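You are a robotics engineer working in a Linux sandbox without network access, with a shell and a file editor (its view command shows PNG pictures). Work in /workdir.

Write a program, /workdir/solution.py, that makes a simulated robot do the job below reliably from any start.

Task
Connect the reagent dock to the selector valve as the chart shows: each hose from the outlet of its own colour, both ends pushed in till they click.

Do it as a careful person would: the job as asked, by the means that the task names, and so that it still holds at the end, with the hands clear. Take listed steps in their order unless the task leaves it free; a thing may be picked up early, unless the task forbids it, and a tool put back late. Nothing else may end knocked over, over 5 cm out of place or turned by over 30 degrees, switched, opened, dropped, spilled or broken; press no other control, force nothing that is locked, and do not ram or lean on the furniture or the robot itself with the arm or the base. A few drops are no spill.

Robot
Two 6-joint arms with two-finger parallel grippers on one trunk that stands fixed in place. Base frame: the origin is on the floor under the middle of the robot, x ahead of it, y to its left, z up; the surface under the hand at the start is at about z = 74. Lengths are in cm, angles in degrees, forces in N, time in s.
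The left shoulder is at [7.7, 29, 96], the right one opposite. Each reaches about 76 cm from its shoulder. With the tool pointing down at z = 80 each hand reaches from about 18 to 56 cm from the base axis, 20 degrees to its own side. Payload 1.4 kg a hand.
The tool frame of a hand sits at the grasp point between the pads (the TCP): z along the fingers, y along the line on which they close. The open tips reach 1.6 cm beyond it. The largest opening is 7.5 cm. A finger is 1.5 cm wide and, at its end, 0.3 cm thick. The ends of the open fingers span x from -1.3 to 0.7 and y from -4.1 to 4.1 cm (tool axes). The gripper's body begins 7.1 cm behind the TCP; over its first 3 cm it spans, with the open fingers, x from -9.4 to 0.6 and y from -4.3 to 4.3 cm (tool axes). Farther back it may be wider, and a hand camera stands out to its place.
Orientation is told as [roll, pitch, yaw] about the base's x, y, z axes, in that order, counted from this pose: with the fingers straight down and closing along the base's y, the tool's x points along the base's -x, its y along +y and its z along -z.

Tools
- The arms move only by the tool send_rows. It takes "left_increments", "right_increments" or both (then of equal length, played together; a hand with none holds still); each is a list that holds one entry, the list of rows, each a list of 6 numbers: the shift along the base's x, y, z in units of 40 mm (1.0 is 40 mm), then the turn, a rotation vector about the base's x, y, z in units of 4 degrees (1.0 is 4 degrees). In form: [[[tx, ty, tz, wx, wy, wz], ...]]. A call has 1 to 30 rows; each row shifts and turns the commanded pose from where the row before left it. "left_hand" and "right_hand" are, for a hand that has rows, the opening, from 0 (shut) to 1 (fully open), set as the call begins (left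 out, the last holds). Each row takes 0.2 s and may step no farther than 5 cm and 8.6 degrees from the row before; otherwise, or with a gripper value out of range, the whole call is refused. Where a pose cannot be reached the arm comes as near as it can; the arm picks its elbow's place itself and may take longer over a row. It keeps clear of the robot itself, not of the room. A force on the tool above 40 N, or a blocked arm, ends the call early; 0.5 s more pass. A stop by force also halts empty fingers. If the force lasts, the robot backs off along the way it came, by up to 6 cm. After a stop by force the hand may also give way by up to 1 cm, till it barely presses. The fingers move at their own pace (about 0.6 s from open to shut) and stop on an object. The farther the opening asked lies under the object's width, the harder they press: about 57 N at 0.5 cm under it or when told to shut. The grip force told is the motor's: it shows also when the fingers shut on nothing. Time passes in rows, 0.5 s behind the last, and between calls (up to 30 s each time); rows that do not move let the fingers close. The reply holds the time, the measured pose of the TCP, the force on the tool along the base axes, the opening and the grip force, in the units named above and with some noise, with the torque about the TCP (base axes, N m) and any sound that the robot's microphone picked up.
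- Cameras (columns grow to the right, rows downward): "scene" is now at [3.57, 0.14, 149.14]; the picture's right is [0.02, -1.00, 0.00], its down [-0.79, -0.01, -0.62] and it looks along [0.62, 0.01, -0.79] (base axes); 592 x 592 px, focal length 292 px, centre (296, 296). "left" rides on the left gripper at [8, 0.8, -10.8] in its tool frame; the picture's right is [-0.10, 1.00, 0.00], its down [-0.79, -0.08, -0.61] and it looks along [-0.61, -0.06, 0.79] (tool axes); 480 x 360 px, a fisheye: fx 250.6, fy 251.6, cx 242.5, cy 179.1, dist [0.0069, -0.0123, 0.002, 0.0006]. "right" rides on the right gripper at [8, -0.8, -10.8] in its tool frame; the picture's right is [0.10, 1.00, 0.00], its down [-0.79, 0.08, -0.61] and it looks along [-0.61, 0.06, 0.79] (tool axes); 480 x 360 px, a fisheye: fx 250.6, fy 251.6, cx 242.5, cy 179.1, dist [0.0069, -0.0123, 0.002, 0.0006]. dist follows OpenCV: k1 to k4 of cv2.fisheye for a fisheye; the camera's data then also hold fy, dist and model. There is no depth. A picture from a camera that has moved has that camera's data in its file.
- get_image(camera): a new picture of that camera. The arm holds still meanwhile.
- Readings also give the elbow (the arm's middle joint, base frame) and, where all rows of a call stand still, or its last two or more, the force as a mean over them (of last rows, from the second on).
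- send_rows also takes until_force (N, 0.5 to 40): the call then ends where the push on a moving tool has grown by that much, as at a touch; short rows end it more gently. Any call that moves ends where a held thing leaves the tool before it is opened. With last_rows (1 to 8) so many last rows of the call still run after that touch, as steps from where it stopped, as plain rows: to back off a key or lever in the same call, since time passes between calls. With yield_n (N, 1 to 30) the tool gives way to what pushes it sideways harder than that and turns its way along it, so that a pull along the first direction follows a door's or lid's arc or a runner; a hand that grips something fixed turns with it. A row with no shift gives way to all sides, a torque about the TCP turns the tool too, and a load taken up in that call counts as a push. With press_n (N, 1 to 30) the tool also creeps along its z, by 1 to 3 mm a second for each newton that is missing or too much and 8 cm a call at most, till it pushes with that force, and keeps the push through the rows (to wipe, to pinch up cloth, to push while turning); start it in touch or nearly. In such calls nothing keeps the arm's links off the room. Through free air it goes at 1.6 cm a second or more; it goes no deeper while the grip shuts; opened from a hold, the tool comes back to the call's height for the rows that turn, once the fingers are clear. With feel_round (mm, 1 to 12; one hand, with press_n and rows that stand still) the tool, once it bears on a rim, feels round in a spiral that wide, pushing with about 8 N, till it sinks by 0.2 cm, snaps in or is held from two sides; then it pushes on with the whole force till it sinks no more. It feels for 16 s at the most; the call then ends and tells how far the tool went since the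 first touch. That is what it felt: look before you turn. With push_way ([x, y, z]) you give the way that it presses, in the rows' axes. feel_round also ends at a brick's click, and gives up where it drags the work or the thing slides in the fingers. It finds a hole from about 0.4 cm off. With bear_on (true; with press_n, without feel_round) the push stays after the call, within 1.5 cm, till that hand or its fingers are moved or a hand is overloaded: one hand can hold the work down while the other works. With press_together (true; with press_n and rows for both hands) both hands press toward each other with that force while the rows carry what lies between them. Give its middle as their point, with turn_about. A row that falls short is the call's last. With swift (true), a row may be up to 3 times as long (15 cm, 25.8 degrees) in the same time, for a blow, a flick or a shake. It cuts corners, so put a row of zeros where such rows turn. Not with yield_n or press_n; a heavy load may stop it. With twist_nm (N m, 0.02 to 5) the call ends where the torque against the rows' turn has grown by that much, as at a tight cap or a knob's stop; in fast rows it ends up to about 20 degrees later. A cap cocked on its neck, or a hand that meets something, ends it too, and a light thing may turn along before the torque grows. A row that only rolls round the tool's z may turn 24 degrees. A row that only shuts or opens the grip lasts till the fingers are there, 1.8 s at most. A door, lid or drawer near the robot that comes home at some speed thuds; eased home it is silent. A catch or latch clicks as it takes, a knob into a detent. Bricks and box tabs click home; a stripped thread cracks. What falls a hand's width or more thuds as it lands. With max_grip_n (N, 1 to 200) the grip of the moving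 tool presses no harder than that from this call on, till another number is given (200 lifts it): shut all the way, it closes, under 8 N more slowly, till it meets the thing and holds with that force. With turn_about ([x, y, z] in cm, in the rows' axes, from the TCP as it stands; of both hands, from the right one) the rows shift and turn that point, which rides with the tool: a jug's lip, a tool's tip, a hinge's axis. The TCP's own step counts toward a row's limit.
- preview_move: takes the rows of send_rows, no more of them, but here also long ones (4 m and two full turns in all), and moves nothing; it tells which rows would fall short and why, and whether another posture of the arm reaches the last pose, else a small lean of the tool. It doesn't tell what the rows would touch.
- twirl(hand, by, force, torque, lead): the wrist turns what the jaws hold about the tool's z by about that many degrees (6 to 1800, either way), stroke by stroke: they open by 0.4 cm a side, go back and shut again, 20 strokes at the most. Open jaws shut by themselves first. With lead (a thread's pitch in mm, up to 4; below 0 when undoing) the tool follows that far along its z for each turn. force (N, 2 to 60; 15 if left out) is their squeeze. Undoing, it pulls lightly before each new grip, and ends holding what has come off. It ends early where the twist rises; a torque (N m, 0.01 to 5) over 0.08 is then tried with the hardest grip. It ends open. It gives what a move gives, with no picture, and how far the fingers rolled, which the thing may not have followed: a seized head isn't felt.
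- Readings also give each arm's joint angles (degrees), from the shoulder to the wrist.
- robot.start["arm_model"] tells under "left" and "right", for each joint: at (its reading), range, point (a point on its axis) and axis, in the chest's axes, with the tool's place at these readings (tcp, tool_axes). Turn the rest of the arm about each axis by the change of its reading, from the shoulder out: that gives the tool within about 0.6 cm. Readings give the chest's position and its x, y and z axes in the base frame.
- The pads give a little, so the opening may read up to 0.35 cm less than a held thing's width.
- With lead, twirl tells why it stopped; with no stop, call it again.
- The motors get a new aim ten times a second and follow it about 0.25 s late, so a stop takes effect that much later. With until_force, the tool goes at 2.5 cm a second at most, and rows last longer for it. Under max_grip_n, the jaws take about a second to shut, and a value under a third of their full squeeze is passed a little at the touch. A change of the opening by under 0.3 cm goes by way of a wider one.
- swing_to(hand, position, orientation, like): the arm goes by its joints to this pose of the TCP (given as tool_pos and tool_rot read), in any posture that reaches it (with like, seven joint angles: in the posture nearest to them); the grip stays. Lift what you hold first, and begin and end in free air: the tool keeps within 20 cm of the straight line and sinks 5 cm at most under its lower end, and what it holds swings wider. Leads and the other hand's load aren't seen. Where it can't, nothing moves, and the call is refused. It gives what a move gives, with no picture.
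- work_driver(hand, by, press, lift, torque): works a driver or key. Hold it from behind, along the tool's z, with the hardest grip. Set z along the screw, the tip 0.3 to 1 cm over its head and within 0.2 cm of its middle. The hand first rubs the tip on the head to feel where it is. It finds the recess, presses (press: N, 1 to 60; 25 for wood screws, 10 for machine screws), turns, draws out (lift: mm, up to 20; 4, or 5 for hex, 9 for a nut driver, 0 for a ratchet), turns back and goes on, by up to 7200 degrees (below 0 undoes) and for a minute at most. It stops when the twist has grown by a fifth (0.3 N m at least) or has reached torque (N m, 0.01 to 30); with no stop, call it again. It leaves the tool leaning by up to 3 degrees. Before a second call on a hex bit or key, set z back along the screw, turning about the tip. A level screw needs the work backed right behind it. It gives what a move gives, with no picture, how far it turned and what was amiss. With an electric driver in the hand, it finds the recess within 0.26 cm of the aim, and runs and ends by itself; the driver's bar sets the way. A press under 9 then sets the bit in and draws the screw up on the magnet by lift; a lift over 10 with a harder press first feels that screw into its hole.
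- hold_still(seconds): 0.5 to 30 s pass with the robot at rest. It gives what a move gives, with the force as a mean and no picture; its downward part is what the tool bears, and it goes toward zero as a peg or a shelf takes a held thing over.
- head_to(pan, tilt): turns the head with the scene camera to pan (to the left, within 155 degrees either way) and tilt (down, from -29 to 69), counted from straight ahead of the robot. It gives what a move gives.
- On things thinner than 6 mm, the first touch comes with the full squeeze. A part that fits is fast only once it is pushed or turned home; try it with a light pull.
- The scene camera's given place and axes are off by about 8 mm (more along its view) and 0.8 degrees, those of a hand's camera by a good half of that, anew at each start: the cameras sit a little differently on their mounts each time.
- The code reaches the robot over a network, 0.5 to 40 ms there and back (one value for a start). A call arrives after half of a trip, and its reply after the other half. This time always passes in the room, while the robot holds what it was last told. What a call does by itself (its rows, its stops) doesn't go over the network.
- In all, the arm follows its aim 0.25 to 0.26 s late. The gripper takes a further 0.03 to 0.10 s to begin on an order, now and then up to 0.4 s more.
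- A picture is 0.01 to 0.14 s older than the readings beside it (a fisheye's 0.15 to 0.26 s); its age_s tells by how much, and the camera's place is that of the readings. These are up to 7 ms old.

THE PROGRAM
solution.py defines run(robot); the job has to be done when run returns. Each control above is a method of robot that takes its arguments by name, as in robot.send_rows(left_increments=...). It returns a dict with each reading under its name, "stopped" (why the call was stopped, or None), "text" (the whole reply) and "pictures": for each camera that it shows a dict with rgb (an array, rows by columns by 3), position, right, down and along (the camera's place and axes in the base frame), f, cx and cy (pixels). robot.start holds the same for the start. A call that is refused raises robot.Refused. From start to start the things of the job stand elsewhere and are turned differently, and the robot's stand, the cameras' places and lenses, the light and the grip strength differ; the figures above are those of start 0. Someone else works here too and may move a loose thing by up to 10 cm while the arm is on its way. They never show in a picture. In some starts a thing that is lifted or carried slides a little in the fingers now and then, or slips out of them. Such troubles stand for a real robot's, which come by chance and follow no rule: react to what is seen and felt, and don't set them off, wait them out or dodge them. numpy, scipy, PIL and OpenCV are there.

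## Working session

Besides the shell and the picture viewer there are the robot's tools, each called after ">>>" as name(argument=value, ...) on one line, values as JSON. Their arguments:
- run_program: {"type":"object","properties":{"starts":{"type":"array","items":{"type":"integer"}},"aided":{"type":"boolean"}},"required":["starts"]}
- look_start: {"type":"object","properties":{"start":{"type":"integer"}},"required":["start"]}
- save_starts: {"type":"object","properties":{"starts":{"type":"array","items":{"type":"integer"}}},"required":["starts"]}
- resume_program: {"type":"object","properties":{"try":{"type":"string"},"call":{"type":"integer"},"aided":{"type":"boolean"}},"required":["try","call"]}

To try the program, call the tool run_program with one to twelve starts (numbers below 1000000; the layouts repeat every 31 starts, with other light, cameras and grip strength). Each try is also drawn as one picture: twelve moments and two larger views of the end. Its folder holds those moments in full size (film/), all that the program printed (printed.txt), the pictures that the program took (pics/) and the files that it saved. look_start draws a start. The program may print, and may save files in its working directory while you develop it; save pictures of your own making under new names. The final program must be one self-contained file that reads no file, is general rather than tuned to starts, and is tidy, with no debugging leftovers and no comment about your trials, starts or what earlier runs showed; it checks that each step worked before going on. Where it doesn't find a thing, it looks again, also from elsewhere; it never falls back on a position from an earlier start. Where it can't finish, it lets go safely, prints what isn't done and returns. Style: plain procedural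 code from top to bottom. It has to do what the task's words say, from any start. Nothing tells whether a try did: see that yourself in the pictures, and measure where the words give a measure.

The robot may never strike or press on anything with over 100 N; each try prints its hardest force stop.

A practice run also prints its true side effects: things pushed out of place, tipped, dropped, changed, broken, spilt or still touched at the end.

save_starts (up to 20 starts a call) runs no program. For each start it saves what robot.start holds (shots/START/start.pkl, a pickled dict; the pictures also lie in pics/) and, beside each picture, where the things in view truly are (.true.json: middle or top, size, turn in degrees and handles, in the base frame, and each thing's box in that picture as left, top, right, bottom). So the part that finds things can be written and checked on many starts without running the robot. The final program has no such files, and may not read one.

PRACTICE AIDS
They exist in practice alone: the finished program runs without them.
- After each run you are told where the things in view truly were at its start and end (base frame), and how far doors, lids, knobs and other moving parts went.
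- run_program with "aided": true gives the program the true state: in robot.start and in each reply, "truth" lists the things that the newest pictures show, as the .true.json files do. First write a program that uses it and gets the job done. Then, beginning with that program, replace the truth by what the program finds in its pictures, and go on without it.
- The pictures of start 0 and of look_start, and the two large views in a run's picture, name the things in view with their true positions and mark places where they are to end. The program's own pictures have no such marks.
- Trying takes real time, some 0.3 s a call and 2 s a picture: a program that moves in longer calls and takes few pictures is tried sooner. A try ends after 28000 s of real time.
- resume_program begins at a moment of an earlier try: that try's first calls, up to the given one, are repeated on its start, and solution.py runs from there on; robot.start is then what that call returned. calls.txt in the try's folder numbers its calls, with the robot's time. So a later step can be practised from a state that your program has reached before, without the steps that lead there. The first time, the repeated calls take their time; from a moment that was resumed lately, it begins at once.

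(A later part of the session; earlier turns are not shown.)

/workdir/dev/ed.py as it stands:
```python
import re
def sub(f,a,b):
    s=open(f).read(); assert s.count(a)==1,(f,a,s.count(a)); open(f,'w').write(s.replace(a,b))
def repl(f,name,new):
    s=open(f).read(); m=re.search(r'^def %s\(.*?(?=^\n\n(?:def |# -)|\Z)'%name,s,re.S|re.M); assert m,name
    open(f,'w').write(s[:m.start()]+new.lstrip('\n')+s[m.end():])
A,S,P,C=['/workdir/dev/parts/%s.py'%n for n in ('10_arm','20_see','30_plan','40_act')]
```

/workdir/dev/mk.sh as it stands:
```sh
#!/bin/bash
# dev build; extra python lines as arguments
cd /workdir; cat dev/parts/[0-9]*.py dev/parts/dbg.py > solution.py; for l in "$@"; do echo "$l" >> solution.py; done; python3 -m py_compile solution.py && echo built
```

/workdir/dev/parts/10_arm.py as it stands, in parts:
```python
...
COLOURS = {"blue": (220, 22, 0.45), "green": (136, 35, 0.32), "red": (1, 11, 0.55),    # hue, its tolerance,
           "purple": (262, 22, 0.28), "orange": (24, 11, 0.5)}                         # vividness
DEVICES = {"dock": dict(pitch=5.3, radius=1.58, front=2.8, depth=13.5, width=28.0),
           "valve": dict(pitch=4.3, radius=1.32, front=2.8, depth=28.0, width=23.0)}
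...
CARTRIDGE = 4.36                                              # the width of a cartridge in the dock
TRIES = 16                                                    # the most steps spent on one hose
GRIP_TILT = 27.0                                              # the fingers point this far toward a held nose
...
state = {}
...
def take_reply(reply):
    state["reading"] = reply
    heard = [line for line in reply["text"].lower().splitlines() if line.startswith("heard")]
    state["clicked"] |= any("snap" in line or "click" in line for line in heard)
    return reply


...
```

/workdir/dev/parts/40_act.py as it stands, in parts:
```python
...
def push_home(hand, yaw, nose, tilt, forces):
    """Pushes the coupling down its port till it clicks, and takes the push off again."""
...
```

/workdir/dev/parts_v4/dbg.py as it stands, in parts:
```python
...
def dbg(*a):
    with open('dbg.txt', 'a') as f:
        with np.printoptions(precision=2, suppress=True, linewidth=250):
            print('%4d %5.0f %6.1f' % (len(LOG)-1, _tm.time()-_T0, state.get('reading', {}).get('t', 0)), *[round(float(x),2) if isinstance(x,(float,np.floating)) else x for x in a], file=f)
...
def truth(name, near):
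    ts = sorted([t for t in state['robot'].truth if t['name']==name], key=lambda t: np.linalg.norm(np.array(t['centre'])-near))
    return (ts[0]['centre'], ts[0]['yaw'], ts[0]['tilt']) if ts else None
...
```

```bash
cd /workdir; sed -n 301,600p dev/parts/40_act.py
```

```text
        # The harder the soft arm pushes, the lower it reads, though the nose stays where it is.
        height = off[2] + (state["reading"][hand + "_force"][2] - 7.0) / 45.0
        top = max(top, height)
        dbg('    feel', along, np.array([off @ ahead - reach, off @ side, off[2]]), truth(state['colour'] + ' coupling', port), lead, height)  # DBG
        if height < top - 0.26 or along - off @ ahead > 1.0:
            return start + [off[0], off[1], top]
        if off @ ahead > 2.0 * reach - 0.15:
            break
    return None


def find_hole(hand, device, index, yaw, nose):
    """Sets the nose into a port. Returns where the port is, by how much the camera missed it, and its tilt."""
    across = np.array([level(yaw), level(yaw + 90.0)])
    for reach, offsets in ((0.75, (0.0, 0.27, -0.27)), (1.25, (0.0, -0.5, 0.5, -0.25, 0.25, -0.8, 0.8))):
        port, tilt = sight_port(hand, device, index, yaw, nose)
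        for offset in offsets:
            if not holds(hand):
                raise Trouble("the coupling has slipped out")
            guess = port + (state[hand]["port_miss"] + [0.0, offset]) @ across
            go(hand, *plug_pose(nose_place(hand, nose) * [1, 1, 0] + (port[2] + 0.9) * UP, yaw, nose, tilt), step=1.0, rest=0)
            settle(hand, *plug_pose(guess - reach * level(yaw) + 0.5 * UP, yaw, nose, tilt), 0.3)
            hole = feel_for_hole(hand, guess, yaw, nose, tilt, reach)
            if hole is not None:
                return hole, across @ (hole - port), tilt
        go(hand, *plug_pose(nose_place(hand, nose) + 3.0 * UP, yaw, nose, tilt), step=1.5)
    raise Trouble("the coupling did not find its port in the %s" % device["name"])


def brush_port(hand, hole, yaw, nose, tilt, heading):
    """Lifts the coupling off a hose that got under its shoulder, comes down elsewhere and sweeps across the port."""
    way, start = 1.9 * level(yaw + heading), hole - 0.75 * level(yaw)
    for place, step in ((hole + 5.0 * UP, 1.0), (hole + 5.0 * UP - way, 1.0), (hole + 0.25 * UP - way, 0.8),
                        (hole + 0.2 * UP + way, 0.8), (start + 0.2 * UP, 0.6)):
        go(hand, *plug_pose(place, yaw, nose, tilt), step=step, free=False)
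        dbg('    brush', heading, nose_place(hand, nose) - hole, state['reading'][hand + '_force']); photo(hand)  # DBG


def push_home(hand, yaw, nose, tilt, forces):
    """Pushes the coupling down its port till it clicks, and takes the push off again."""
    place, axes = plug_pose(nose_place(hand, nose), yaw, nose, tilt)
    q, _ = inverse(hand, place, axes, posture(hand))
    push = push_lead(hand, q, -11.0 * UP, nose)
    push *= min(1.0, 6.5 / np.linalg.norm(forward(hand, q + push)[0] - place))
    try:
        play({hand: [q + part * push for part in (0.75, 1.0)]})
    except Trouble:
        dbg('    lead blocked')  # DBG
        play({hand: [q + 0.5 * push]})
    for force in forces:
        # Leading the joints on keeps the push upright. A click that took more than the first push is pushed after.
        clicked, aim = state["clicked"], state[hand]["aim"]
        aims = [aim + part * push * (force < 25.0) for part in np.linspace(0.1, 0.6, 6)]
        take_reply(state["robot"].send_rows(**{hand + "_increments": [rows_through(hand, aims) + [[0.0] * 6] * 2]},
                                            press_n=force, push_way=[0.0, 0.0, -1.0]))
        state[hand]["aim"] = aims[-1]
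        dbg('    push', nose_place(hand, nose), state['reading'][hand + '_force'], truth(state['colour'] + ' coupling', place), extra())  # DBG
        slid = np.linalg.norm((tool_pose(hand)[0] - place)[:2]) > 1.5
        if state["reading"]["stopped"] or slid or clicked or (state["clicked"] and force < 20.0):
            break
    for _ in range(3):
        if state["reading"]["stopped"]:
            break
        # A stop at a touch takes the whole push off: the commanded pose comes to lie where the tool is.
        take_reply(state["robot"].send_rows(**{hand + "_increments": [[[0.0, 0.0, -0.1, 0.0, 0.0, 0.0]] * 10]},
                                            until_force=0.5))
    state[hand]["aim"] = posture(hand)
    dbg('    ease', nose_place(hand, nose), state['reading'][hand + '_force'], truth(state['colour'] + ' coupling', place))  # DBG


def let_go(hand):
    """Opens the fingers and backs them away from a plugged coupling."""
    play({hand: []}, 3, **{hand + "_hand": 0.36})
    place, axes = tool_pose(hand)
    go(hand, place - 6.0 * axes[:, 2] + UP, axes, step=2.0, rest=0)


def plug(coupling, grip, name):
    """Takes a coupling from the table and pushes it into its port till it clicks."""
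    hand, colour, device = grip["hand"], coupling["colour"], state["devices"][name]
    index, yaw = device["port"][colour], plug_yaw(hand, name, colour)
    seen = take(coupling, grip)
    place, axes = tool_pose(hand)
    along = np.array([np.cos(np.radians(GRIP_TILT)), 0.0, np.sin(np.radians(GRIP_TILT))])
    nose = axes.T @ (seen["middle"] + (BODY / 2 + NOSE) * level(seen["heading"]) - place)
    nose[1] = np.clip(nose[1], -0.12, 0.12)
    dbg('  held', axes.T @ (seen['middle'] - place), 'ahead', (seen['middle'] - place) @ level(seen['heading']), 'below', (place - seen['middle'])[2], 'nose', nose, 'gap', gap(hand))  # DBG
    if not 0.25 < (nose - FINGERTIP) @ along - NOSE < 1.5 or gap(hand) < 1.135 - 0.015 * len(coupling.get("tried", [])):
        raise Trouble("the %s coupling sits badly in the fingers" % colour)
    toward = unit((ports_of(device)[index] - place) * [0, 1, 0])
    lifted = place + (CLEAR - place[2]) * UP + 2.0 * toward
    go(hand, place + 3.0 * UP, axes, step=1.5, rest=0)
    go(hand, lifted, axes, rest=0)
    if tool_pose(hand)[0][2] < CLEAR - 4.0:
        lay_down(hand, grip, seen, axes.T @ (seen["middle"] - place))
        raise Trouble("the %s hose is caught" % colour)
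    arm, state["clicked"] = state[hand], False
    hole, miss, tilt = find_hole(hand, device, index, yaw, nose)
    for heading in (180.0, 100.0, -100.0, 180.0, None):
        push_home(hand, yaw, nose, tilt, (17.0,) if heading else (17.0, 23.0, 28.0))
        if state["clicked"]:
            break
        if not heading:
            raise Trouble("the %s coupling does not click into the %s" % (colour, name))
        dbg('    no click, depth', hole[2] - nose_place(hand, nose)[2])  # DBG
        if nose_place(hand, nose)[2] < hole[2] - 0.2:
            brush_port(hand, hole, yaw, nose, tilt, heading)
            if feel_for_hole(hand, hole, yaw, nose, tilt, 0.75) is not None:
                continue
        go(hand, *plug_pose(nose_place(hand, nose) + 3.0 * UP, yaw, nose, tilt), step=1.5)
        hole, miss, tilt = find_hole(hand, device, index, yaw, nose)
    arm["plugged"] += 1
    arm["port_miss"] += (np.clip(miss, -0.7, 0.7) - arm["port_miss"]) / (arm["plugged"] + 0.3)
    dbg('  plugged', miss, arm['port_miss'])  # DBG
    state["open"][colour].remove(name)
    let_go(hand)


def recover(hand, coupling, name, picture):
    """After a failed step: lays down what the hand still holds, and opens it."""
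    place, axes = tool_pose(hand)
    grip = dict(hand=hand, tilt=GRIP_TILT, flip=False, lean=0.0, cost=0.0)
    if holds(hand) and place[2] > TABLE + 4.0:
        spot = next((spot for spot in good_spots(coupling, name, picture) if grip_cost(spot, grip) < np.inf), coupling)
        down, down_axes, _ = grip_pose(spot, grip)
        try:
            go(hand, place + max(CLEAR - place[2], 0.0) * UP, axes, rest=0)
            sweep_to(hand, down + (CLEAR - down[2]) * UP, down_axes)
            lay_down(hand, grip, spot, down_axes.T @ (spot["middle"] - down))
        except Trouble as trouble:
            print("While laying a coupling down:", trouble)
    play({hand: [posture(hand)]}, 3, **{hand + "_hand": 0.4})


# ---------------------------------------------------------------- the job

def get_ready():
    """Learns where the hands' cameras really sit, and takes both hands aside."""
    for hand in HANDS:
        state[hand] = build_arm(state["robot"].start, hand)
    unknown = list(HANDS)
    for pitch in (-65.0, -50.0, -35.0):
        play({hand: line_to(hand, np.array([42.0, 22.0 * SIDE[hand], 110.0]), tool_axes(0, pitch, 0), posture(hand))
              for hand in HANDS}, 4, left_hand=0.0, right_hand=0.0)
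        backgrounds = {hand: photo(hand) for hand in unknown}
        play({hand: [] for hand in HANDS}, 6, left_hand=1.0, right_hand=1.0)
        for hand, background in backgrounds.items():
            moved = camera_shift(hand, background)
            dbg('camera shift', hand, moved)  # DBG
            if moved is not None:
                state[hand]["camera_shift"] = moved
                unknown.remove(hand)
        if not unknown:
            break
    play({hand: line_to(hand, PARK[hand], tool_axes(0, PARK_PITCH, 0), posture(hand)) for hand in HANDS}, 2,
         left_hand=0.45, right_hand=0.45)


def survey():
    """Finds the dock, the valve and each colour's two ports."""
    for pan, tilt in ((0, 52), (8, 44), (-8, 58), (16, 50), (-16, 50)):
        take_reply(state["robot"].head_to(pan=pan, tilt=tilt))
        picture = photo("scene")
        dock, valve = find_device(picture, "dock"), find_device(picture, "valve")
        if dock and valve:
            dock["port"], valve["port"] = outlet_colours(picture, dock), read_chart(picture, dock)
            dbg('survey', dock, valve)  # DBG
            if dock["port"] and valve["port"]:
                state.update(devices=dict(dock=dock, valve=valve), head=(pan, tilt))
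                return
    raise Trouble("the dock, the valve or the chart could not be made out")


def follow_devices(picture):
    """Notes where a device stands now if it has clearly moved."""
    for name, device in state["devices"].items():
        found = find_device(picture, name)
        dbg('  follow', name, found and (found['middle'] - device['middle'], found['facing'] - device['facing'], round(found['score'] / device['score'], 2)))  # DBG
        if found and found["score"] > 0.75 * device["score"] and np.abs(ports_of(found) - ports_of(device)).max() > 0.9:
            state["devices"][name] = dict(found, port=device["port"], score=device["score"])


def views():
    """Pictures of the table: from the head, then with the head turned, then from each hand."""
    picture = photo("scene")
    follow_devices(picture)
    yield picture
    pan, tilt = state["head"]
    for aside in (15, -15):
        take_reply(state["robot"].head_to(pan=pan + aside, tilt=tilt + 5))
        picture = photo("scene")
        take_reply(state["robot"].head_to(pan=pan, tilt=tilt))
        yield picture
    for hand, device in zip(HANDS, state["devices"].values()):
        over = device["middle"] + (device["width"] / 2 + 8.0) * SIDE[hand] * level(device["facing"] + 90.0)
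        sweep_to(hand, over + [-6.0, 0.0, 18.0], tool_axes(0, 10.0, 0), rest=3)
        picture = photo(hand)
        park(hand)
        yield picture


def do_step(picture, coupling, name, grip):
    """Plugs a coupling in, or else puts it where it can be taken. False if neither can be tried."""
    options = [(grip["cost"], plug, grip, name)] if grip else []
    if not grip or grip["cost"] > 4.5:
        moving = plan_shift(coupling, name, picture)
        options += [(4.5 + moving[0]["cost"] / 2.0, shift, *moving)] if moving else []
    state['colour'] = coupling['colour']  # DBG
    if not options:
        dbg('STEP', coupling['colour'], name, coupling['middle'], coupling['heading'], None, 'true', truth(coupling['colour'] + ' coupling', coupling['middle']))  # DBG
        return False
    _, action, grip, *details = min(options, key=lambda option: option[0])
    dbg('STEP', coupling['colour'], name, coupling['middle'], coupling['heading'], grip, action.__name__, (details[0]['middle'], details[0]['heading']) if action is shift else '', 'true', truth(coupling['colour'] + ' coupling', coupling['middle']))  # DBG
    state["tries"][coupling["colour"]] += 1
    state["notes"].append(dict(colour=coupling["colour"], middle=coupling["middle"], tried=coupling.get("tried", []) + [grip]))
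    try:
        action(coupling, grip, *details)
    except Trouble as trouble:
        print("Trying again:", trouble)
        dbg('TROUBLE', trouble)  # DBG
        recover(grip["hand"], coupling, name, picture)
    park(grip["hand"])
    dump()  # DBG
    return True


def connect_one():
    """Looks at the table and does the next step. False if it sees nothing that it could do."""
    for picture in views():
        for step in next_steps(picture):
            if do_step(picture, step["coupling"], step["name"], step["grip"]):
                return True
    return False


def run(robot):
    robot = Spy(robot)  # DBG
    state.update(robot=robot, reading=robot.start, clicked=False, notes=[], tries=dict.fromkeys(COLOURS, 0),
                 open={colour: list(DEVICES) for colour in COLOURS})
    try:  # DBG
        work()  # DBG
    finally:  # DBG
        dbg('END', state['open'], state['tries']); dump()  # DBG


def work():  # DBG
    robot = state['robot']  # DBG
    try:
        get_ready()
        survey()
        state["crossings"] = [pair for hand in HANDS for pair in crossings(develop(robot.start["pictures"][hand]))]
        dbg('CROSS', state['crossings'])  # DBG
        free_trapped_hose()
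        while any(state["open"].values()) and connect_one():
            pass
    except Trouble as trouble:
        print("Giving up:", trouble)
        dbg('GIVE UP', trouble)  # DBG
    photo('scene')  # DBG
    for colour, names in state["open"].items():
        for name in names:
            print("Not done: the %s hose is not in the %s." % (colour, name))
```

```bash
cd /workdir; cp -r dev/parts dev/parts_v5; cat > /tmp/e.py <<'EOF'
exec(open('/workdir/dev/ed.py').read())
sub(C,'''    """Pushes the coupling down its port till it clicks, and takes the push off again."""''',
'''    """Pushes the coupling down its port and takes the push off again. Returns whether it clicked under the push."""''')
sub(C,'''        aims = [aim + part * push * (force < 25.0) for part in np.linspace(0.1, 0.6, 6)]''',
'''        aims = [aim + part * push for part in np.linspace(0.1, 0.6, 6)]''')
sub(C,'''            break
    for _ in range(3):
        if state["reading"]["stopped"]:''','''            break
    clicked = state["clicked"]
    for _ in range(3):
        if state["reading"]["stopped"]:''')
sub(C,'''truth(state['colour'] + ' coupling', place))  # DBG


def let_go''','''truth(state['colour'] + ' coupling', place))  # DBG
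    return clicked


def let_go''')
sub(C,'''        push_home(hand, yaw, nose, tilt, (17.0,) if heading else (17.0, 23.0, 28.0))
        if state["clicked"]:
            break
''','''        if push_home(hand, yaw, nose, tilt, (17.0,) if heading else (17.0, 23.0)):
            break
        if state["clicked"]:
            # It clicked only as the push was taken off, so it is pushed once more to sit fully home.
            dbg('    late click')  # DBG
            push_home(hand, yaw, nose, tilt, (17.0,))
            break
''')
sub(A,'''    state["clicked"] |= any("snap" in line or "click" in line for line in heard)
''','''    state["clicked"] |= any("snap" in line or "click" in line for line in heard)
    state["popped"] |= any("pop" in line for line in heard)
''')
sub(C,'''clicked=False, notes=[], tries=dict.fromkeys(COLOURS, 0),
                 open={colour: list(DEVICES) for colour in COLOURS})''','''clicked=False, popped=False, notes=[],
                 tries=dict.fromkeys(COLOURS, 0), open={colour: list(DEVICES) for colour in COLOURS})''')
sub(C,'''            print("Not done: the %s hose is not in the %s." % (colour, name))
''','''            print("Not done: the %s hose is not in the %s." % (colour, name))
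    if state["popped"]:
        print("Not done: a coupling was heard to pop out of its port again.")
''')
sub(C,'''    options = [(grip["cost"], plug, grip, name)] if grip else []
    if not grip or grip["cost"] > 4.5:
''','''    options = [(grip["cost"] + 2.0 * len(coupling.get("tried", [])), plug, grip, name)] if grip else []
    if not options or options[0][0] > 4.5:
''')
sub(A,'TRIES = 16 ','TRIES = 20 ')
EOF
python3 /tmp/e.py; diff -r dev/parts dev/parts_v5; dev/mk.sh; grep -h -i "^heard\|heard" runs/04[56]_start*/dbg.txt | grep -o "heard[^']*" -i | sort | uniq -c | sort -rn | head
```

```text
diff -r dev/parts/10_arm.py dev/parts_v5/10_arm.py
30c30
< TRIES = 20                                                    # the most steps spent on one hose
---
> TRIES = 16                                                    # the most steps spent on one hose
150d149
<     state["popped"] |= any("pop" in line for line in heard)
diff -r dev/parts/40_act.py dev/parts_v5/40_act.py
340c340
<     """Pushes the coupling down its port and takes the push off again. Returns whether it clicked under the push."""
---
>     """Pushes the coupling down its port till it clicks, and takes the push off again."""
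353c353
<         aims = [aim + part * push for part in np.linspace(0.1, 0.6, 6)]
---
>         aims = [aim + part * push * (force < 25.0) for part in np.linspace(0.1, 0.6, 6)]
361d360
<     clicked = state["clicked"]
370d368
<     return clicked
402,403c400
<         if push_home(hand, yaw, nose, tilt, (17.0,) if heading else (17.0, 23.0)):
<             break
---
>         push_home(hand, yaw, nose, tilt, (17.0,) if heading else (17.0, 23.0, 28.0))
405,407d401
<             # It clicked only as the push was taken off, so it is pushed once more to sit fully home.
<             dbg('    late click')  # DBG
<             push_home(hand, yaw, nose, tilt, (17.0,))
510,511c504,505
<     options = [(grip["cost"] + 2.0 * len(coupling.get("tried", [])), plug, grip, name)] if grip else []
<     if not options or options[0][0] > 4.5:
---
>     options = [(grip["cost"], plug, grip, name)] if grip else []
>     if not grip or grip["cost"] > 4.5:
544,545c538,539
<     state.update(robot=robot, reading=robot.start, clicked=False, popped=False, notes=[],
<                  tries=dict.fromkeys(COLOURS, 0), open={colour: list(DEVICES) for colour in COLOURS})
---
>     state.update(robot=robot, reading=robot.start, clicked=False, notes=[], tries=dict.fromkeys(COLOURS, 0),
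>                  open={colour: list(DEVICES) for colour in COLOURS})
569,570d562
<     if state["popped"]:
<         print("Not done: a coupling was heard to pop out of its port again.")
built
    236 heard: snap
```

>>> run_program(starts=[93,94,95,96,98,100,101,102,103,104,106,107], aided=true)

```text
start 93: the program ran to its end; ended at 636 s after 484 calls; force stops 0; side effects: none; picture: runs/049_start93/film.png
truly, at the start (base frame, cm): blue hose middle [32.1, -3.8, 74.4]; blue coupling middle [29.7, 22.5, 74.7], turned -12.0 degrees; blue coupling middle [34.5, -30.3, 74.6], turned -11.0 degrees; green hose middle [45.4, -6.1, 74.3]; green coupling middle [42.5, 20.5, 74.7], turned 2.0 degrees; green coupling middle [48.5, -32.6, 74.6], turned -5.0 degrees; red hose middle [32.3, 6.8, 74.3]; red coupling middle [32.2, 33.8, 74.7], turned 10.0 degrees; red coupling middle [29.7, -20.0, 74.6], turned 1.0 degrees; purple hose middle [45.0, 3.2, 74.3]; purple coupling middle [45.2, 30.5, 74.7], turned 0.0 degrees; purple coupling middle [44.0, -23.9, 74.6], turned -2.0 degrees; orange hose middle [40.0, 11.6, 74.3]; orange coupling middle [39.5, 38.9, 74.7], turned 2.0 degrees; orange coupling middle [41.0, -15.6, 74.6], turned 2.0 degrees; reagent dock middle [59.0, 19.1, 77.3], turned -88.0 degrees
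truly, at the end (base frame, cm): blue hose middle [55.5, 14.2, 84.9]; blue coupling middle [54.4, 29.4, 81.4], turned -159.0 degrees; blue coupling middle [54.2, -5.6, 81.4], turned -163.0 degrees; green hose middle [59.6, 6.0, 86.9]; green coupling middle [54.6, 24.2, 81.4], turned -158.0 degrees; green coupling middle [53.3, -14.0, 81.4], turned -159.0 degrees; red hose middle [53.2, 13.4, 81.7]; red coupling middle [54.8, 19.0, 81.4], turned -158.0 degrees; red coupling middle [54.5, -1.4, 81.4], turned -163.0 degrees; purple hose middle [61.2, -3.0, 84.6]; purple coupling middle [54.9, 13.8, 81.4], turned 160.0 degrees; purple coupling middle [52.9, -18.2, 81.4], turned 152.0 degrees; orange hose middle [56.4, 0.8, 81.0]; orange coupling middle [55.1, 8.6, 81.4], turned 158.0 degrees; orange coupling middle [53.8, -9.8, 81.4], turned -66.0 degrees; head block middle [35.0, 57.6, 74.7], turned -90.0 degrees
Trying again: the fingers did not get the orange coupling

start 94: the program ran to its end; ended at 675 s after 525 calls; force stops 0; side effects: none; picture: runs/049_start94/film.png
truly, at the start (base frame, cm): blue hose middle [36.8, 7.0, 74.3]; blue coupling middle [37.0, 34.3, 74.7], turned 1.0 degrees; blue coupling middle [37.0, -20.3, 74.6], turned 0.0 degrees; green hose middle [43.5, 3.0, 74.3]; green coupling middle [43.8, 30.3, 74.7], turned 1.0 degrees; green coupling middle [43.8, -24.3, 74.6], turned 0.0 degrees; red hose middle [29.3, 5.0, 74.3]; red coupling middle [27.7, 32.3, 74.7], turned 5.0 degrees; red coupling middle [31.3, -22.1, 74.6], turned 4.0 degrees; purple hose middle [46.9, 5.0, 74.3]; purple coupling middle [47.2, 32.3, 74.7], turned 1.0 degrees; purple coupling middle [47.2, -22.3, 74.6], turned 0.0 degrees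; orange hose middle [37.6, -4.3, 74.4]; orange coupling middle [31.1, 21.6, 74.6], turned -178.0 degrees; orange coupling middle [42.8, -30.3, 74.7], turned 180.0 degrees; reagent dock middle [58.6, 21.4, 77.3], turned -87.0 degrees
truly, at the end (base frame, cm): blue hose middle [54.8, 14.9, 86.1]; blue coupling middle [53.8, 31.6, 81.4], turned -154.0 degrees; blue coupling middle [53.7, -5.8, 81.4], turned -156.0 degrees; green hose middle [59.0, 7.2, 84.9]; green coupling middle [54.1, 26.4, 81.4], turned -157.0 degrees; green coupling middle [54.3, -14.2, 81.4], turned -155.0 degrees; red hose middle [53.2, 14.6, 82.5]; red coupling middle [54.3, 21.2, 81.4], turned -155.0 degrees; red coupling middle [53.4, -1.7, 81.3], turned -159.0 degrees; purple hose middle [53.8, -0.8, 81.2]; purple coupling middle [54.6, 15.9, 81.4], turned 157.0 degrees; purple coupling middle [54.6, -18.4, 81.4], turned -151.0 degrees; orange hose middle [52.1, -1.1, 81.1]; orange coupling middle [54.8, 10.8, 81.4], turned -153.0 degrees; orange coupling middle [54.0, -10.0, 81.4], turned 113.0 degrees; head block middle [35.0, 57.6, 74.7], turned -90.0 degrees

start 95: the program ran to its end; ended at 631 s after 497 calls; force stops 0; side effects: none; picture: runs/049_start95/film.png
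truly, at the start (base frame, cm): blue hose middle [31.3, 9.2, 74.3]; blue coupling middle [32.0, 36.4, 74.7], turned 0.0 degrees; blue coupling middle [31.0, -18.1, 74.6], turned -1.0 degrees; green hose middle [38.5, -2.0, 74.3]; green coupling middle [38.8, 25.3, 74.7], turned 1.0 degrees; green coupling middle [38.8, -29.3, 74.6], turned 0.0 degrees; red hose middle [27.6, -0.4, 74.3]; red coupling middle [29.0, 26.8, 74.7], turned -1.0 degrees; red coupling middle [26.8, -27.6, 74.6], turned -2.0 degrees; purple hose middle [41.9, 0.0, 74.3]; purple coupling middle [42.2, 27.3, 74.7], turned 1.0 degrees; purple coupling middle [42.2, -27.3, 74.6], turned 0.0 degrees; orange hose middle [34.2, 1.0, 74.3]; orange coupling middle [34.9, 28.2, 74.7], turned 0.0 degrees; orange coupling middle [33.9, -26.3, 74.6], turned -1.0 degrees; reagent dock middle [52.8, 16.1, 77.3], turned -96.0 degrees
truly, at the end (base frame, cm): blue hose middle [48.1, 9.3, 83.7]; blue coupling middle [49.6, 26.9, 81.4], turned 150.0 degrees; blue coupling middle [50.9, -9.2, 81.4], turned 159.0 degrees; green hose middle [54.9, 3.3, 87.5]; green coupling middle [49.1, 21.7, 81.4], turned -172.0 degrees; green coupling middle [50.7, -17.5, 81.4], turned -158.0 degrees; red hose middle [46.0, 7.9, 81.3]; red coupling middle [48.5, 16.5, 81.4], turned -163.0 degrees; red coupling middle [51.0, -5.0, 81.4], turned -158.0 degrees; purple hose middle [56.5, -4.9, 86.5]; purple coupling middle [48.0, 11.4, 81.4], turned 152.0 degrees; purple coupling middle [50.6, -21.8, 81.4], turned -156.0 degrees; orange hose middle [48.6, -5.5, 81.8]; orange coupling middle [47.5, 6.2, 81.4], turned 150.0 degrees; orange coupling middle [50.8, -13.4, 81.4], turned -109.0 degrees; head block middle [30.0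, 52.6, 74.7], turned -90.0 degrees

start 96: the program ran to its end; ended at 657 s after 523 calls; force stops 0; side effects: none; picture: runs/049_start96/film.png
truly, at the start (base frame, cm): blue hose middle [29.0, 11.2, 74.3]; blue coupling middle [28.7, 38.4, 74.7], turned 2.0 degrees; blue coupling middle [29.9, -16.0, 74.6], turned 2.0 degrees; green hose middle [41.1, -7.2, 74.3]; green coupling middle [38.5, 19.5, 74.7], turned 1.0 degrees; green coupling middle [44.0, -34.0, 74.6], turned -1.0 degrees; red hose middle [27.8, 3.0, 74.3]; red coupling middle [30.0, 30.2, 74.7], turned -3.0 degrees; red coupling middle [26.2, -24.2, 74.6], turned -3.0 degrees; purple hose middle [41.1, 3.6, 74.3]; purple coupling middle [41.3, 30.8, 74.7], turned -2.0 degrees; purple coupling middle [38.8, -23.5, 74.6], turned -7.0 degrees; orange hose middle [36.0, 12.0, 74.3]; orange coupling middle [36.6, 39.3, 74.7], turned 0.0 degrees; orange coupling middle [35.9, -15.2, 74.6], turned -1.0 degrees; reagent dock middle [52.6, 18.0, 77.3], turned -86.0 degrees
truly, at the end (base frame, cm): blue hose middle [49.0, 13.7, 85.0]; blue coupling middle [47.7, 28.1, 81.3], turned -112.0 degrees; blue coupling middle [47.3, -5.8, 81.4], turned -159.0 degrees; green hose middle [53.7, 5.3, 86.1]; green coupling middle [48.1, 22.9, 81.4], turned -156.0 degrees; green coupling middle [47.3, -14.2, 81.4], turned -161.0 degrees; red hose middle [46.4, 12.8, 81.3]; red coupling middle [48.4, 17.7, 81.4], turned -156.0 degrees; red coupling middle [47.3, -1.6, 81.4], turned -159.0 degrees; purple hose middle [45.6, -2.3, 80.5]; purple coupling middle [48.8, 12.5, 81.4], turned 156.0 degrees; purple coupling middle [47.3, -18.4, 81.4], turned -158.0 degrees; orange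 hose middle [49.3, 0.9, 80.5]; orange coupling middle [49.2, 7.3, 81.4], turned 162.0 degrees; orange coupling middle [47.3, -10.0, 81.4], turned -68.0 degrees; head block middle [30.0, 57.6, 74.7], turned -90.0 degrees

start 98: the program ran to its end; ended at 589 s after 452 calls; force stops 0; side effects: none; picture: runs/049_start98/film.png
truly, at the start (base frame, cm): blue hose middle [31.7, 2.0, 74.3]; blue coupling middle [32.0, 29.3, 74.7], turned 1.0 degrees; blue coupling middle [32.0, -25.3, 74.6], turned 0.0 degrees; green hose middle [39.9, -12.6, 74.3]; green coupling middle [38.3, 14.4, 74.7], turned 3.0 degrees; green coupling middle [43.2, -39.5, 74.6], turned 3.0 degrees; red hose middle [27.2, -8.5, 74.3]; red coupling middle [22.9, 18.5, 74.7], turned 10.0 degrees; red coupling middle [31.9, -35.3, 74.6], turned 9.0 degrees; purple hose middle [39.5, -3.0, 74.3]; purple coupling middle [40.7, 24.2, 74.7], turned 0.0 degrees; purple coupling middle [39.6, -30.0, 74.6], turned 11.0 degrees; orange hose middle [36.4, -2.9, 74.3]; orange coupling middle [37.0, 24.4, 74.7], turned 0.0 degrees; orange coupling middle [36.3, -30.1, 74.6], turned -1.0 degrees; selector valve middle [60.1, -14.0, 78.2], turned -89.0 degrees
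truly, at the end (base frame, cm): blue hose middle [48.9, 9.6, 84.8]; blue coupling middle [48.7, 25.6, 81.4], turned -163.0 degrees; blue coupling middle [48.5, -10.0, 81.4], turned -160.0 degrees; green hose middle [54.1, 1.1, 86.7]; green coupling middle [48.4, 20.4, 81.4], turned 153.0 degrees; green coupling middle [48.6, -18.4, 81.4], turned -160.0 degrees; red hose middle [47.5, 9.1, 83.3]; red coupling middle [48.1, 15.2, 81.4], turned -163.0 degrees; red coupling middle [48.4, -5.8, 81.4], turned -163.0 degrees; purple hose middle [55.4, -7.3, 85.5]; purple coupling middle [47.8, 10.0, 81.4], turned 145.0 degrees; purple coupling middle [48.7, -22.6, 81.4], turned 156.0 degrees; orange hose middle [46.0, -6.9, 81.2]; orange coupling middle [47.5, 4.8, 81.4], turned 152.0 degrees; orange coupling middle [48.6, -14.2, 81.4], turned -160.0 degrees; head block middle [30.0, 52.6, 74.7], turned -90.0 degrees

start 100: the program ran to its end; ended at 762 s after 587 calls; force stops 0; side effects: none; picture: runs/049_start100/film.png
truly, at the start (base frame, cm): blue hose middle [31.7, 17.0, 74.3]; blue coupling middle [32.0, 44.3, 74.7], turned 1.0 degrees; blue coupling middle [32.0, -10.3, 74.6], turned 0.0 degrees; green hose middle [41.1, 5.5, 74.3]; green coupling middle [40.3, 32.7, 74.7], turned 3.0 degrees; green coupling middle [42.3, -21.7, 74.6], turned 2.0 degrees; red hose middle [25.3, 10.0, 74.3]; red coupling middle [27.9, 37.2, 74.7], turned -4.0 degrees; red coupling middle [23.2, -17.1, 74.6], turned -5.0 degrees; purple hose middle [46.4, 23.3, 74.3]; purple coupling middle [50.3, 50.3, 74.7], turned -7.0 degrees; purple coupling middle [46.8, -3.5, 74.6], turned 12.0 degrees; orange hose middle [36.8, 14.6, 74.3]; orange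 coupling middle [38.0, 41.9, 74.7], turned -1.0 degrees; orange coupling middle [36.1, -12.6, 74.6], turned -2.0 degrees; reagent dock middle [53.7, 29.6, 77.3], turned -86.0 degrees
truly, at the end (base frame, cm): blue hose middle [51.5, 24.7, 84.4]; blue coupling middle [52.7, 40.1, 81.4], turned -165.0 degrees; blue coupling middle [51.0, 4.6, 81.4], turned -162.0 degrees; green hose middle [56.4, 16.1, 87.9]; green coupling middle [52.1, 34.9, 81.4], turned -166.0 degrees; green coupling middle [50.3, -3.8, 81.4], turned -165.0 degrees; red hose middle [51.1, 23.9, 83.6]; red coupling middle [51.6, 29.7, 81.4], turned -165.0 degrees; red coupling middle [51.3, 8.8, 81.4], turned -162.0 degrees; purple hose middle [57.1, 9.1, 84.1]; purple coupling middle [50.9, 24.6, 81.4], turned 147.0 degrees; purple coupling middle [50.0, -8.0, 81.4], turned -113.0 degrees; orange hose middle [48.9, 8.2, 81.6]; orange coupling middle [50.4, 19.4, 81.4], turned 148.0 degrees; orange coupling middle [50.7, 0.4, 81.4], turned -162.0 degrees; reagent dock middle [55.7, 29.3, 77.3], turned -96.0 degrees

start 101: the program ran to its end; ended at 640 s after 500 calls; force stops 0; side effects: none; picture: runs/049_start101/film.png
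truly, at the start (base frame, cm): blue hose middle [37.1, 12.6, 74.3]; blue coupling middle [38.8, 39.8, 74.7], turned -2.0 degrees; blue coupling middle [35.8, -14.6, 74.6], turned -3.0 degrees; green hose middle [40.0, -7.4, 74.3]; green coupling middle [43.0, 19.7, 74.7], turned -5.0 degrees; green coupling middle [37.4, -34.6, 74.6], turned -6.0 degrees; red hose middle [30.0, -1.8, 74.3]; red coupling middle [30.0, 25.4, 74.7], turned 2.0 degrees; red coupling middle [30.5, -29.1, 74.6], turned 1.0 degrees; purple hose middle [47.1, 0.6, 74.3]; purple coupling middle [47.5, 27.8, 74.7], turned 0.0 degrees; purple coupling middle [47.2, -26.7, 74.6], turned 0.0 degrees; orange hose middle [44.6, 12.3, 74.3]; orange coupling middle [45.0, 39.5, 74.7], turned 0.0 degrees; orange coupling middle [44.6, -15.0, 74.6], turned 0.0 degrees; reagent dock middle [58.2, 19.0, 77.3], turned -85.0 degrees
truly, at the end (base frame, cm): blue hose middle [54.3, 13.8, 85.2]; blue coupling middle [53.1, 29.0, 81.4], turned -155.0 degrees; blue coupling middle [52.4, -6.0, 81.4], turned -157.0 degrees; green hose middle [58.3, 5.3, 86.8]; green coupling middle [53.5, 23.8, 81.4], turned -155.0 degrees; green coupling middle [52.3, -14.4, 81.4], turned -156.0 degrees; red hose middle [51.5, 11.8, 81.2]; red coupling middle [54.0, 18.6, 81.4], turned 161.0 degrees; red coupling middle [52.4, -1.8, 81.4], turned -157.0 degrees; purple hose middle [53.7, -2.8, 83.7]; purple coupling middle [54.5, 13.4, 81.4], turned 148.0 degrees; purple coupling middle [52.3, -18.6, 81.4], turned 160.0 degrees; orange hose middle [52.4, 3.0, 82.5]; orange coupling middle [55.0, 8.3, 81.4], turned -154.0 degrees; orange coupling middle [52.3, -10.2, 81.4], turned -66.0 degrees; head block middle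 [35.0, 57.6, 74.7], turned -90.0 degrees

start 102: the program ran to its end; ended at 719 s after 557 calls; force stops 0; side effects: none; picture: runs/049_start102/film.png
truly, at the start (base frame, cm): blue hose middle [34.0, 22.0, 74.3]; blue coupling middle [37.5, 49.1, 74.7], turned -6.0 degrees; blue coupling middle [30.9, -5.0, 74.6], turned -7.0 degrees; green hose middle [38.5, 8.0, 74.3]; green coupling middle [38.8, 35.3, 74.7], turned 1.0 degrees; green coupling middle [38.8, -19.3, 74.6], turned 0.0 degrees; red hose middle [27.8, 14.3, 74.3]; red coupling middle [31.2, 41.4, 74.7], turned -6.0 degrees; red coupling middle [24.7, -12.8, 74.6], turned -7.0 degrees; purple hose middle [42.6, 7.3, 74.3]; purple coupling middle [42.2, 34.5, 74.7], turned 2.0 degrees; purple coupling middle [43.5, -20.0, 74.6], turned 1.0 degrees; orange hose middle [35.6, 14.7, 74.3]; orange coupling middle [38.0, 41.9, 74.7], turned -4.0 degrees; orange coupling middle [33.7, -12.5, 74.6], turned -4.0 degrees; reagent dock middle [52.0, 25.6, 77.3], turned -91.0 degrees
truly, at the end (base frame, cm): blue hose middle [50.5, 15.9, 88.1]; blue coupling middle [47.9, 36.1, 81.4], turned 160.0 degrees; blue coupling middle [50.0, -1.4, 81.4], turned 153.0 degrees; green hose middle [53.2, 10.3, 87.7]; green coupling middle [47.8, 30.9, 81.4], turned 156.0 degrees; green coupling middle [49.3, -9.7, 81.4], turned 153.0 degrees; red hose middle [49.2, 9.7, 84.2]; red coupling middle [47.8, 25.7, 81.4], turned 156.0 degrees; red coupling middle [50.2, 2.8, 81.4], turned 154.0 degrees; purple hose middle [55.5, 3.3, 85.9]; purple coupling middle [47.8, 20.5, 81.4], turned 159.0 degrees; purple coupling middle [49.0, -13.9, 81.4], turned -163.0 degrees; orange hose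 middle [44.7, 13.0, 78.6]; orange coupling middle [42.9, 32.5, 74.7], turned -75.0 degrees; orange coupling middle [49.7, -5.6, 81.4], turned 63.0 degrees; head block middle [30.0, 62.6, 74.7], turned -90.0 degrees
Not done: the orange hose is not in the dock.

start 103: the program ran to its end; ended at 730 s after 574 calls; force stops 0; side effects: none; picture: runs/049_start103/film.png
truly, at the start (base frame, cm): blue hose middle [38.5, 24.9, 74.4]; blue coupling middle [45.7, 50.7, 74.6], turned -13.0 degrees; blue coupling middle [35.5, -1.9, 74.6], turned -8.0 degrees; green hose middle [44.6, 5.5, 74.3]; green coupling middle [44.8, 32.7, 74.7], turned 1.0 degrees; green coupling middle [44.7, -21.8, 74.6], turned 0.0 degrees; red hose middle [30.0, 14.8, 74.3]; red coupling middle [28.6, 42.0, 74.7], turned 5.0 degrees; red coupling middle [31.9, -12.4, 74.6], turned 3.0 degrees; purple hose middle [48.1, 22.6, 74.3]; purple coupling middle [50.2, 49.8, 74.7], turned -3.0 degrees; purple coupling middle [46.5, -4.6, 74.6], turned -4.0 degrees; orange hose middle [41.5, 15.0, 74.3]; orange coupling middle [40.0, 41.6, 74.6], turned 21.0 degrees; orange coupling middle [38.9, -12.0, 74.6], turned -4.0 degrees; reagent dock middle [57.8, 30.1, 77.3], turned -88.0 degrees
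truly, at the end (base frame, cm): blue hose middle [60.8, 21.1, 87.3]; blue coupling middle [53.1, 40.3, 81.4], turned 160.0 degrees; blue coupling middle [56.0, 4.0, 81.4], turned 162.0 degrees; green hose middle [59.5, 15.8, 88.2]; green coupling middle [53.3, 35.1, 81.4], turned 162.0 degrees; green coupling middle [56.4, -4.4, 81.4], turned -155.0 degrees; red hose middle [53.2, 23.8, 82.7]; red coupling middle [53.5, 30.0, 81.3], turned -155.0 degrees; red coupling middle [55.8, 8.2, 81.4], turned -154.0 degrees; purple hose middle [60.7, 10.6, 87.8]; purple coupling middle [53.8, 24.8, 81.4], turned 161.0 degrees; purple coupling middle [56.6, -8.6, 81.4], turned -103.0 degrees; orange hose middle [63.3, 13.4, 85.7]; orange coupling middle [54.0, 19.6, 81.4], turned 163.0 degrees; orange coupling middle [56.2, -0.2, 81.4], turned -145.0 degrees

start 104: the program ran to its end; ended at 640 s after 497 calls; force stops 0; side effects: none; picture: runs/049_start104/film.png
truly, at the start (base frame, cm): blue hose middle [31.7, 12.0, 74.3]; blue coupling middle [32.0, 39.3, 74.7], turned 1.0 degrees; blue coupling middle [32.0, -15.3, 74.6], turned 0.0 degrees; green hose middle [38.5, 8.0, 74.3]; green coupling middle [38.8, 35.3, 74.7], turned 1.0 degrees; green coupling middle [38.8, -19.3, 74.6], turned 0.0 degrees; red hose middle [29.2, -0.8, 74.3]; red coupling middle [25.2, 26.2, 74.7], turned 10.0 degrees; red coupling middle [33.7, -27.7, 74.6], turned 9.0 degrees; purple hose middle [42.2, 14.8, 74.3]; purple coupling middle [42.7, 42.0, 74.7], turned 0.0 degrees; purple coupling middle [42.3, -12.5, 74.6], turned 0.0 degrees; orange hose middle [35.5, 16.1, 74.3]; orange coupling middle [35.8, 43.3, 74.7], turned 1.0 degrees; orange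 coupling middle [35.6, -11.2, 74.6], turned 0.0 degrees; reagent dock middle [53.3, 25.4, 77.3], turned -88.0 degrees
truly, at the end (base frame, cm): blue hose middle [50.2, 18.4, 85.0]; blue coupling middle [48.8, 35.7, 81.4], turned -148.0 degrees; blue coupling middle [51.1, -0.8, 81.4], turned -169.0 degrees; green hose middle [54.1, 12.0, 88.0]; green coupling middle [48.9, 30.5, 81.4], turned -154.0 degrees; green coupling middle [49.5, -9.0, 81.4], turned -170.0 degrees; red hose middle [55.3, 11.7, 90.9]; red coupling middle [49.1, 25.3, 81.4], turned 160.0 degrees; red coupling middle [52.0, 3.3, 81.4], turned -124.0 degrees; purple hose middle [55.5, 3.9, 86.7]; purple coupling middle [49.3, 20.1, 81.4], turned 141.0 degrees; purple coupling middle [48.6, -13.1, 81.4], turned -122.0 degrees; orange hose middle [52.4, 6.2, 81.3]; orange coupling middle [49.4, 14.9, 81.4], turned 159.0 degrees; orange coupling middle [50.3, -4.9, 81.4], turned -79.0 degrees; head block middle [30.0, 62.6, 74.7], turned -90.0 degrees

start 106: the program ran to its end; ended at 748 s after 582 calls; force stops 0; side effects: none; picture: runs/049_start106/film.png
truly, at the start (base frame, cm): blue hose middle [31.6, 17.0, 74.4]; blue coupling middle [32.0, 44.3, 74.7], turned 1.0 degrees; blue coupling middle [32.0, -10.2, 74.6], turned 0.0 degrees; green hose middle [38.5, 8.2, 74.3]; green coupling middle [37.7, 35.5, 74.7], turned 2.0 degrees; green coupling middle [40.1, -19.0, 74.6], turned 3.0 degrees; red hose middle [26.3, 7.8, 74.3]; red coupling middle [27.9, 35.0, 74.7], turned -2.0 degrees; red coupling middle [25.4, -19.4, 74.6], turned -4.0 degrees; purple hose middle [45.6, 21.8, 74.2]; purple coupling middle [48.4, 48.9, 74.7], turned -10.0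 degrees; purple coupling middle [43.3, -5.3, 74.6], turned -5.0 degrees; orange hose middle [31.8, 18.8, 74.3]; orange coupling middle [38.5, 44.9, 74.7], turned -13.0 degrees; orange coupling middle [33.6, -5.1, 74.7], turned 42.0 degrees; reagent dock middle [51.6, 30.5, 77.3], turned -90.0 degrees
truly, at the end (base frame, cm): blue hose middle [48.2, 20.8, 82.7]; blue coupling middle [51.6, 41.8, 81.4], turned 58.0 degrees; blue coupling middle [49.1, 5.9, 81.4], turned -161.0 degrees; green hose middle [54.4, 17.8, 88.4]; green coupling middle [50.7, 36.8, 81.4], turned -168.0 degrees; green coupling middle [48.8, -2.5, 81.4], turned -161.0 degrees; red hose middle [51.2, 18.1, 83.5]; red coupling middle [49.8, 31.7, 81.4], turned 147.0 degrees; red coupling middle [49.3, 10.1, 81.4], turned -160.0 degrees; purple hose middle [55.1, 11.2, 86.1]; purple coupling middle [48.8, 26.5, 81.4], turned 147.0 degrees; purple coupling middle [48.6, -6.6, 81.4], turned -113.0 degrees; orange hose middle [44.9, 13.1, 79.8]; orange coupling middle [47.9, 21.4, 81.4], turned 151.0 degrees; orange coupling middle [49.0, 1.8, 81.4], turned -115.0 degrees; reagent dock middle [53.9, 30.9, 77.3], turned -100.0 degrees

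start 107: the program ran to its end; ended at 611 s after 466 calls; force stops 0; side effects: none; picture: runs/049_start107/film.png
truly, at the start (base frame, cm): blue hose middle [34.3, -4.5, 74.3]; blue coupling middle [35.9, 22.7, 74.7], turned -2.0 degrees; blue coupling middle [33.2, -31.8, 74.6], turned -3.0 degrees; green hose middle [43.5, 3.0, 74.3]; green coupling middle [43.8, 30.3, 74.7], turned 1.0 degrees; green coupling middle [43.8, -24.3, 74.6], turned 0.0 degrees; red hose middle [29.0, 4.9, 74.3]; red coupling middle [30.6, 32.1, 74.7], turned -2.0 degrees; red coupling middle [27.9, -22.3, 74.6], turned -3.0 degrees; purple hose middle [47.4, 11.9, 74.3]; purple coupling middle [49.6, 39.0, 74.7], turned -3.0 degrees; purple coupling middle [45.7, -15.3, 74.6], turned -4.0 degrees; orange hose middle [38.8, 6.4, 74.3]; orange coupling middle [39.2, 33.6, 74.7], turned 0.0 degrees; orange coupling middle [38.9, -20.9, 74.6], turned 0.0 degrees; selector valve middle [64.3, -9.3, 78.2], turned -91.0 degrees
truly, at the end (base frame, cm): blue hose middle [52.4, 9.7, 82.5]; blue coupling middle [53.7, 30.5, 81.4], turned 24.0 degrees; blue coupling middle [52.9, -4.8, 81.4], turned -163.0 degrees; green hose middle [58.5, 7.1, 88.2]; green coupling middle [53.8, 25.3, 81.4], turned -156.0 degrees; green coupling middle [52.8, -13.2, 81.4], turned -160.0 degrees; red hose middle [52.5, 14.3, 82.5]; red coupling middle [53.9, 20.1, 81.4], turned -159.0 degrees; red coupling middle [53.1, -0.6, 81.4], turned -163.0 degrees; purple hose middle [60.0, -0.3, 86.7]; purple coupling middle [53.9, 14.9, 81.4], turned 155.0 degrees; purple coupling middle [52.7, -17.4, 81.4], turned -106.0 degrees; orange hose middle [49.0, 1.7, 80.2]; orange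 coupling middle [54.0, 9.7, 81.4], turned 160.0 degrees; orange coupling middle [52.9, -9.0, 81.4], turned -160.0 degrees; head block middle [35.0, 57.6, 74.7], turned -90.0 degrees
```

```bash
cd /workdir; grep -E "STEP|TROUBLE|END|CROSS" runs/049_start102/dbg.txt | cut -c1-330; ls runs/049_start102 runs/049_start102/pics | tail -20
```

```text
   9    18    9.7 CROSS []
  11    36    9.7 STEP purple dock [42.3  34.25 74.7 ] 89.23 {'hand': 'left', 'tilt': 0.0, 'flip': False, 'lean': -20.0, 'cost': 1.6666666666666667} shift (array([39.8, 38.4, 74.7]), 78.84438821883612) true ([42.2, 34.5, 74.7], 2.0, 90)
  35    88   48.2 STEP purple dock [40.55 38.5  74.7 ] 81.59 {'hand': 'left', 'tilt': 27.0, 'flip': False, 'lean': 0.0, 'cost': np.float64(0.0)} plug  true ([40.6, 38.7, 74.7], -8.0, 89)
  78   173  107.4 STEP purple valve [ 43.55 -14.25  74.7 ] -88.84 {'hand': 'right', 'tilt': 0.0, 'flip': False, 'lean': 20.0, 'cost': 1.6666666666666667} shift (array([ 35.8, -17.6,  74.7]), -94.09040289883738) true ([43.8, -14.2, 74.6], -2.0, 90)
 103   219  142.2 STEP purple valve [ 35.55 -17.5   74.7 ] -92.49 {'hand': 'right', 'tilt': 27.0, 'flip': False, 'lean': 0.0, 'cost': np.float64(0.0)} plug  true ([35.7, -17.6, 74.6], -7.0, 90)
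 143   303  196.6 STEP green dock [38.55 35.   74.7 ] 86.94 {'hand': 'left', 'tilt': 27.0, 'flip': False, 'lean': 0.0, 'cost': np.float64(0.0)} plug  true ([38.6, 35.2, 74.6], 1.0, 90)
 188   435  258.3 STEP green valve [ 41.3  -11.75  74.7 ] -87.58 {'hand': 'right', 'tilt': 27.0, 'flip': False, 'lean': 0.0, 'cost': np.float64(0.0)} plug  true ([41.4, -11.8, 74.6], 180.0, 90)
 257   541  336.9 STEP orange dock [44.8  32.25 74.7 ] 41.62 None true ([44.3, 31.6, 76.5], -162.0, 21)
 257   541  336.9 STEP orange valve [ 29.8  -11.25  74.7 ] -125.64 {'hand': 'left', 'tilt': 27.0, 'flip': False, 'lean': 0.0, 'cost': np.float64(0.0)} plug  true ([29.9, -11.5, 74.6], 146.0, 90)
 380   753  476.2 STEP orange dock [42.8  31.75 74.7 ] 18.17 None true ([42.9, 31.9, 74.6], -75.0, 90)
 380   753  476.2 STEP blue dock [37.55 49.   74.7 ] 81.66 {'hand': 'left', 'tilt': 27.0, 'flip': False, 'lean': 8.0, 'cost': np.float64(3.5235157021374945)} plug  true ([37.5, 49.1, 74.6], -7.0, 90)
 420   824  530.1 STEP orange dock [42.8  31.75 74.7 ] 17.82 None true ([42.9, 31.9, 74.6], -75.0, 90)
 420   824  530.1 STEP blue valve [30.3  -1.75 74.7 ] -114.88 {'hand': 'left', 'tilt': 27.0, 'flip': False, 'lean': 0.0, 'cost': np.float64(0.0)} plug  true ([30.4, -2.0, 74.6], 154.0, 90)
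 462   909  586.6 STEP orange dock [42.8  32.25 74.7 ] 21.86 None true ([42.9, 32.3, 74.7], -75.0, 89)
 462   909  586.6 STEP red dock [31.05 41.25 74.7 ] 81.99 {'hand': 'left', 'tilt': 27.0, 'flip': False, 'lean': 0.0, 'cost': np.float64(0.0)} plug  true ([31.2, 41.4, 74.7], -6.0, 90)
 502   998  640.7 STEP orange dock [42.8  32.25 74.7 ] 22.67 None true ([42.9, 32.3, 74.7], -74.0, 89)
 502   998  640.7 STEP red valve [24.3 -9.5 74.7] -132.18 {'hand': 'left', 'tilt': 27.0, 'flip': False, 'lean': 0.0, 'cost': np.float64(0.0)} plug  true ([24.4, -9.7, 74.6], 136.0, 90)
 542  1124  696.0 STEP orange dock [42.8 32.5 74.7] 19.86 None true ([42.9, 32.5, 74.7], -75.0, 90)
 545  1129  700.1 STEP orange dock [43.05 32.5  74.7 ] 19.34 None true ([42.9, 32.5, 74.7], -75.0, 90)
 548  1133  703.6 STEP orange dock [42.8 32.5 74.7] 17.24 None true ([42.9, 32.5, 74.7], -75.0, 90)
 552  1141  711.0 STEP orange dock [41.8 34.  74.7] 12.74 None true ([42.9, 32.5, 74.7], -75.0, 90)
 557  1148  718.4 END {'blue': [], 'green': [], 'red': [], 'purple': [], 'orange': ['dock']} {'blue': 2, 'green': 2, 'red': 2, 'purple': 4, 'orange': 1}
560_left.json
560_left.png
565_left.json
565_left.png
568_left.json
568_left.png
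571_left.json
571_left.png
588_scene.json
588_scene.png
590_scene.json
590_scene.png
593_scene.json
593_scene.png
596_left.json
596_left.png
600_right.json
600_right.png
603_scene.json
603_scene.png
```

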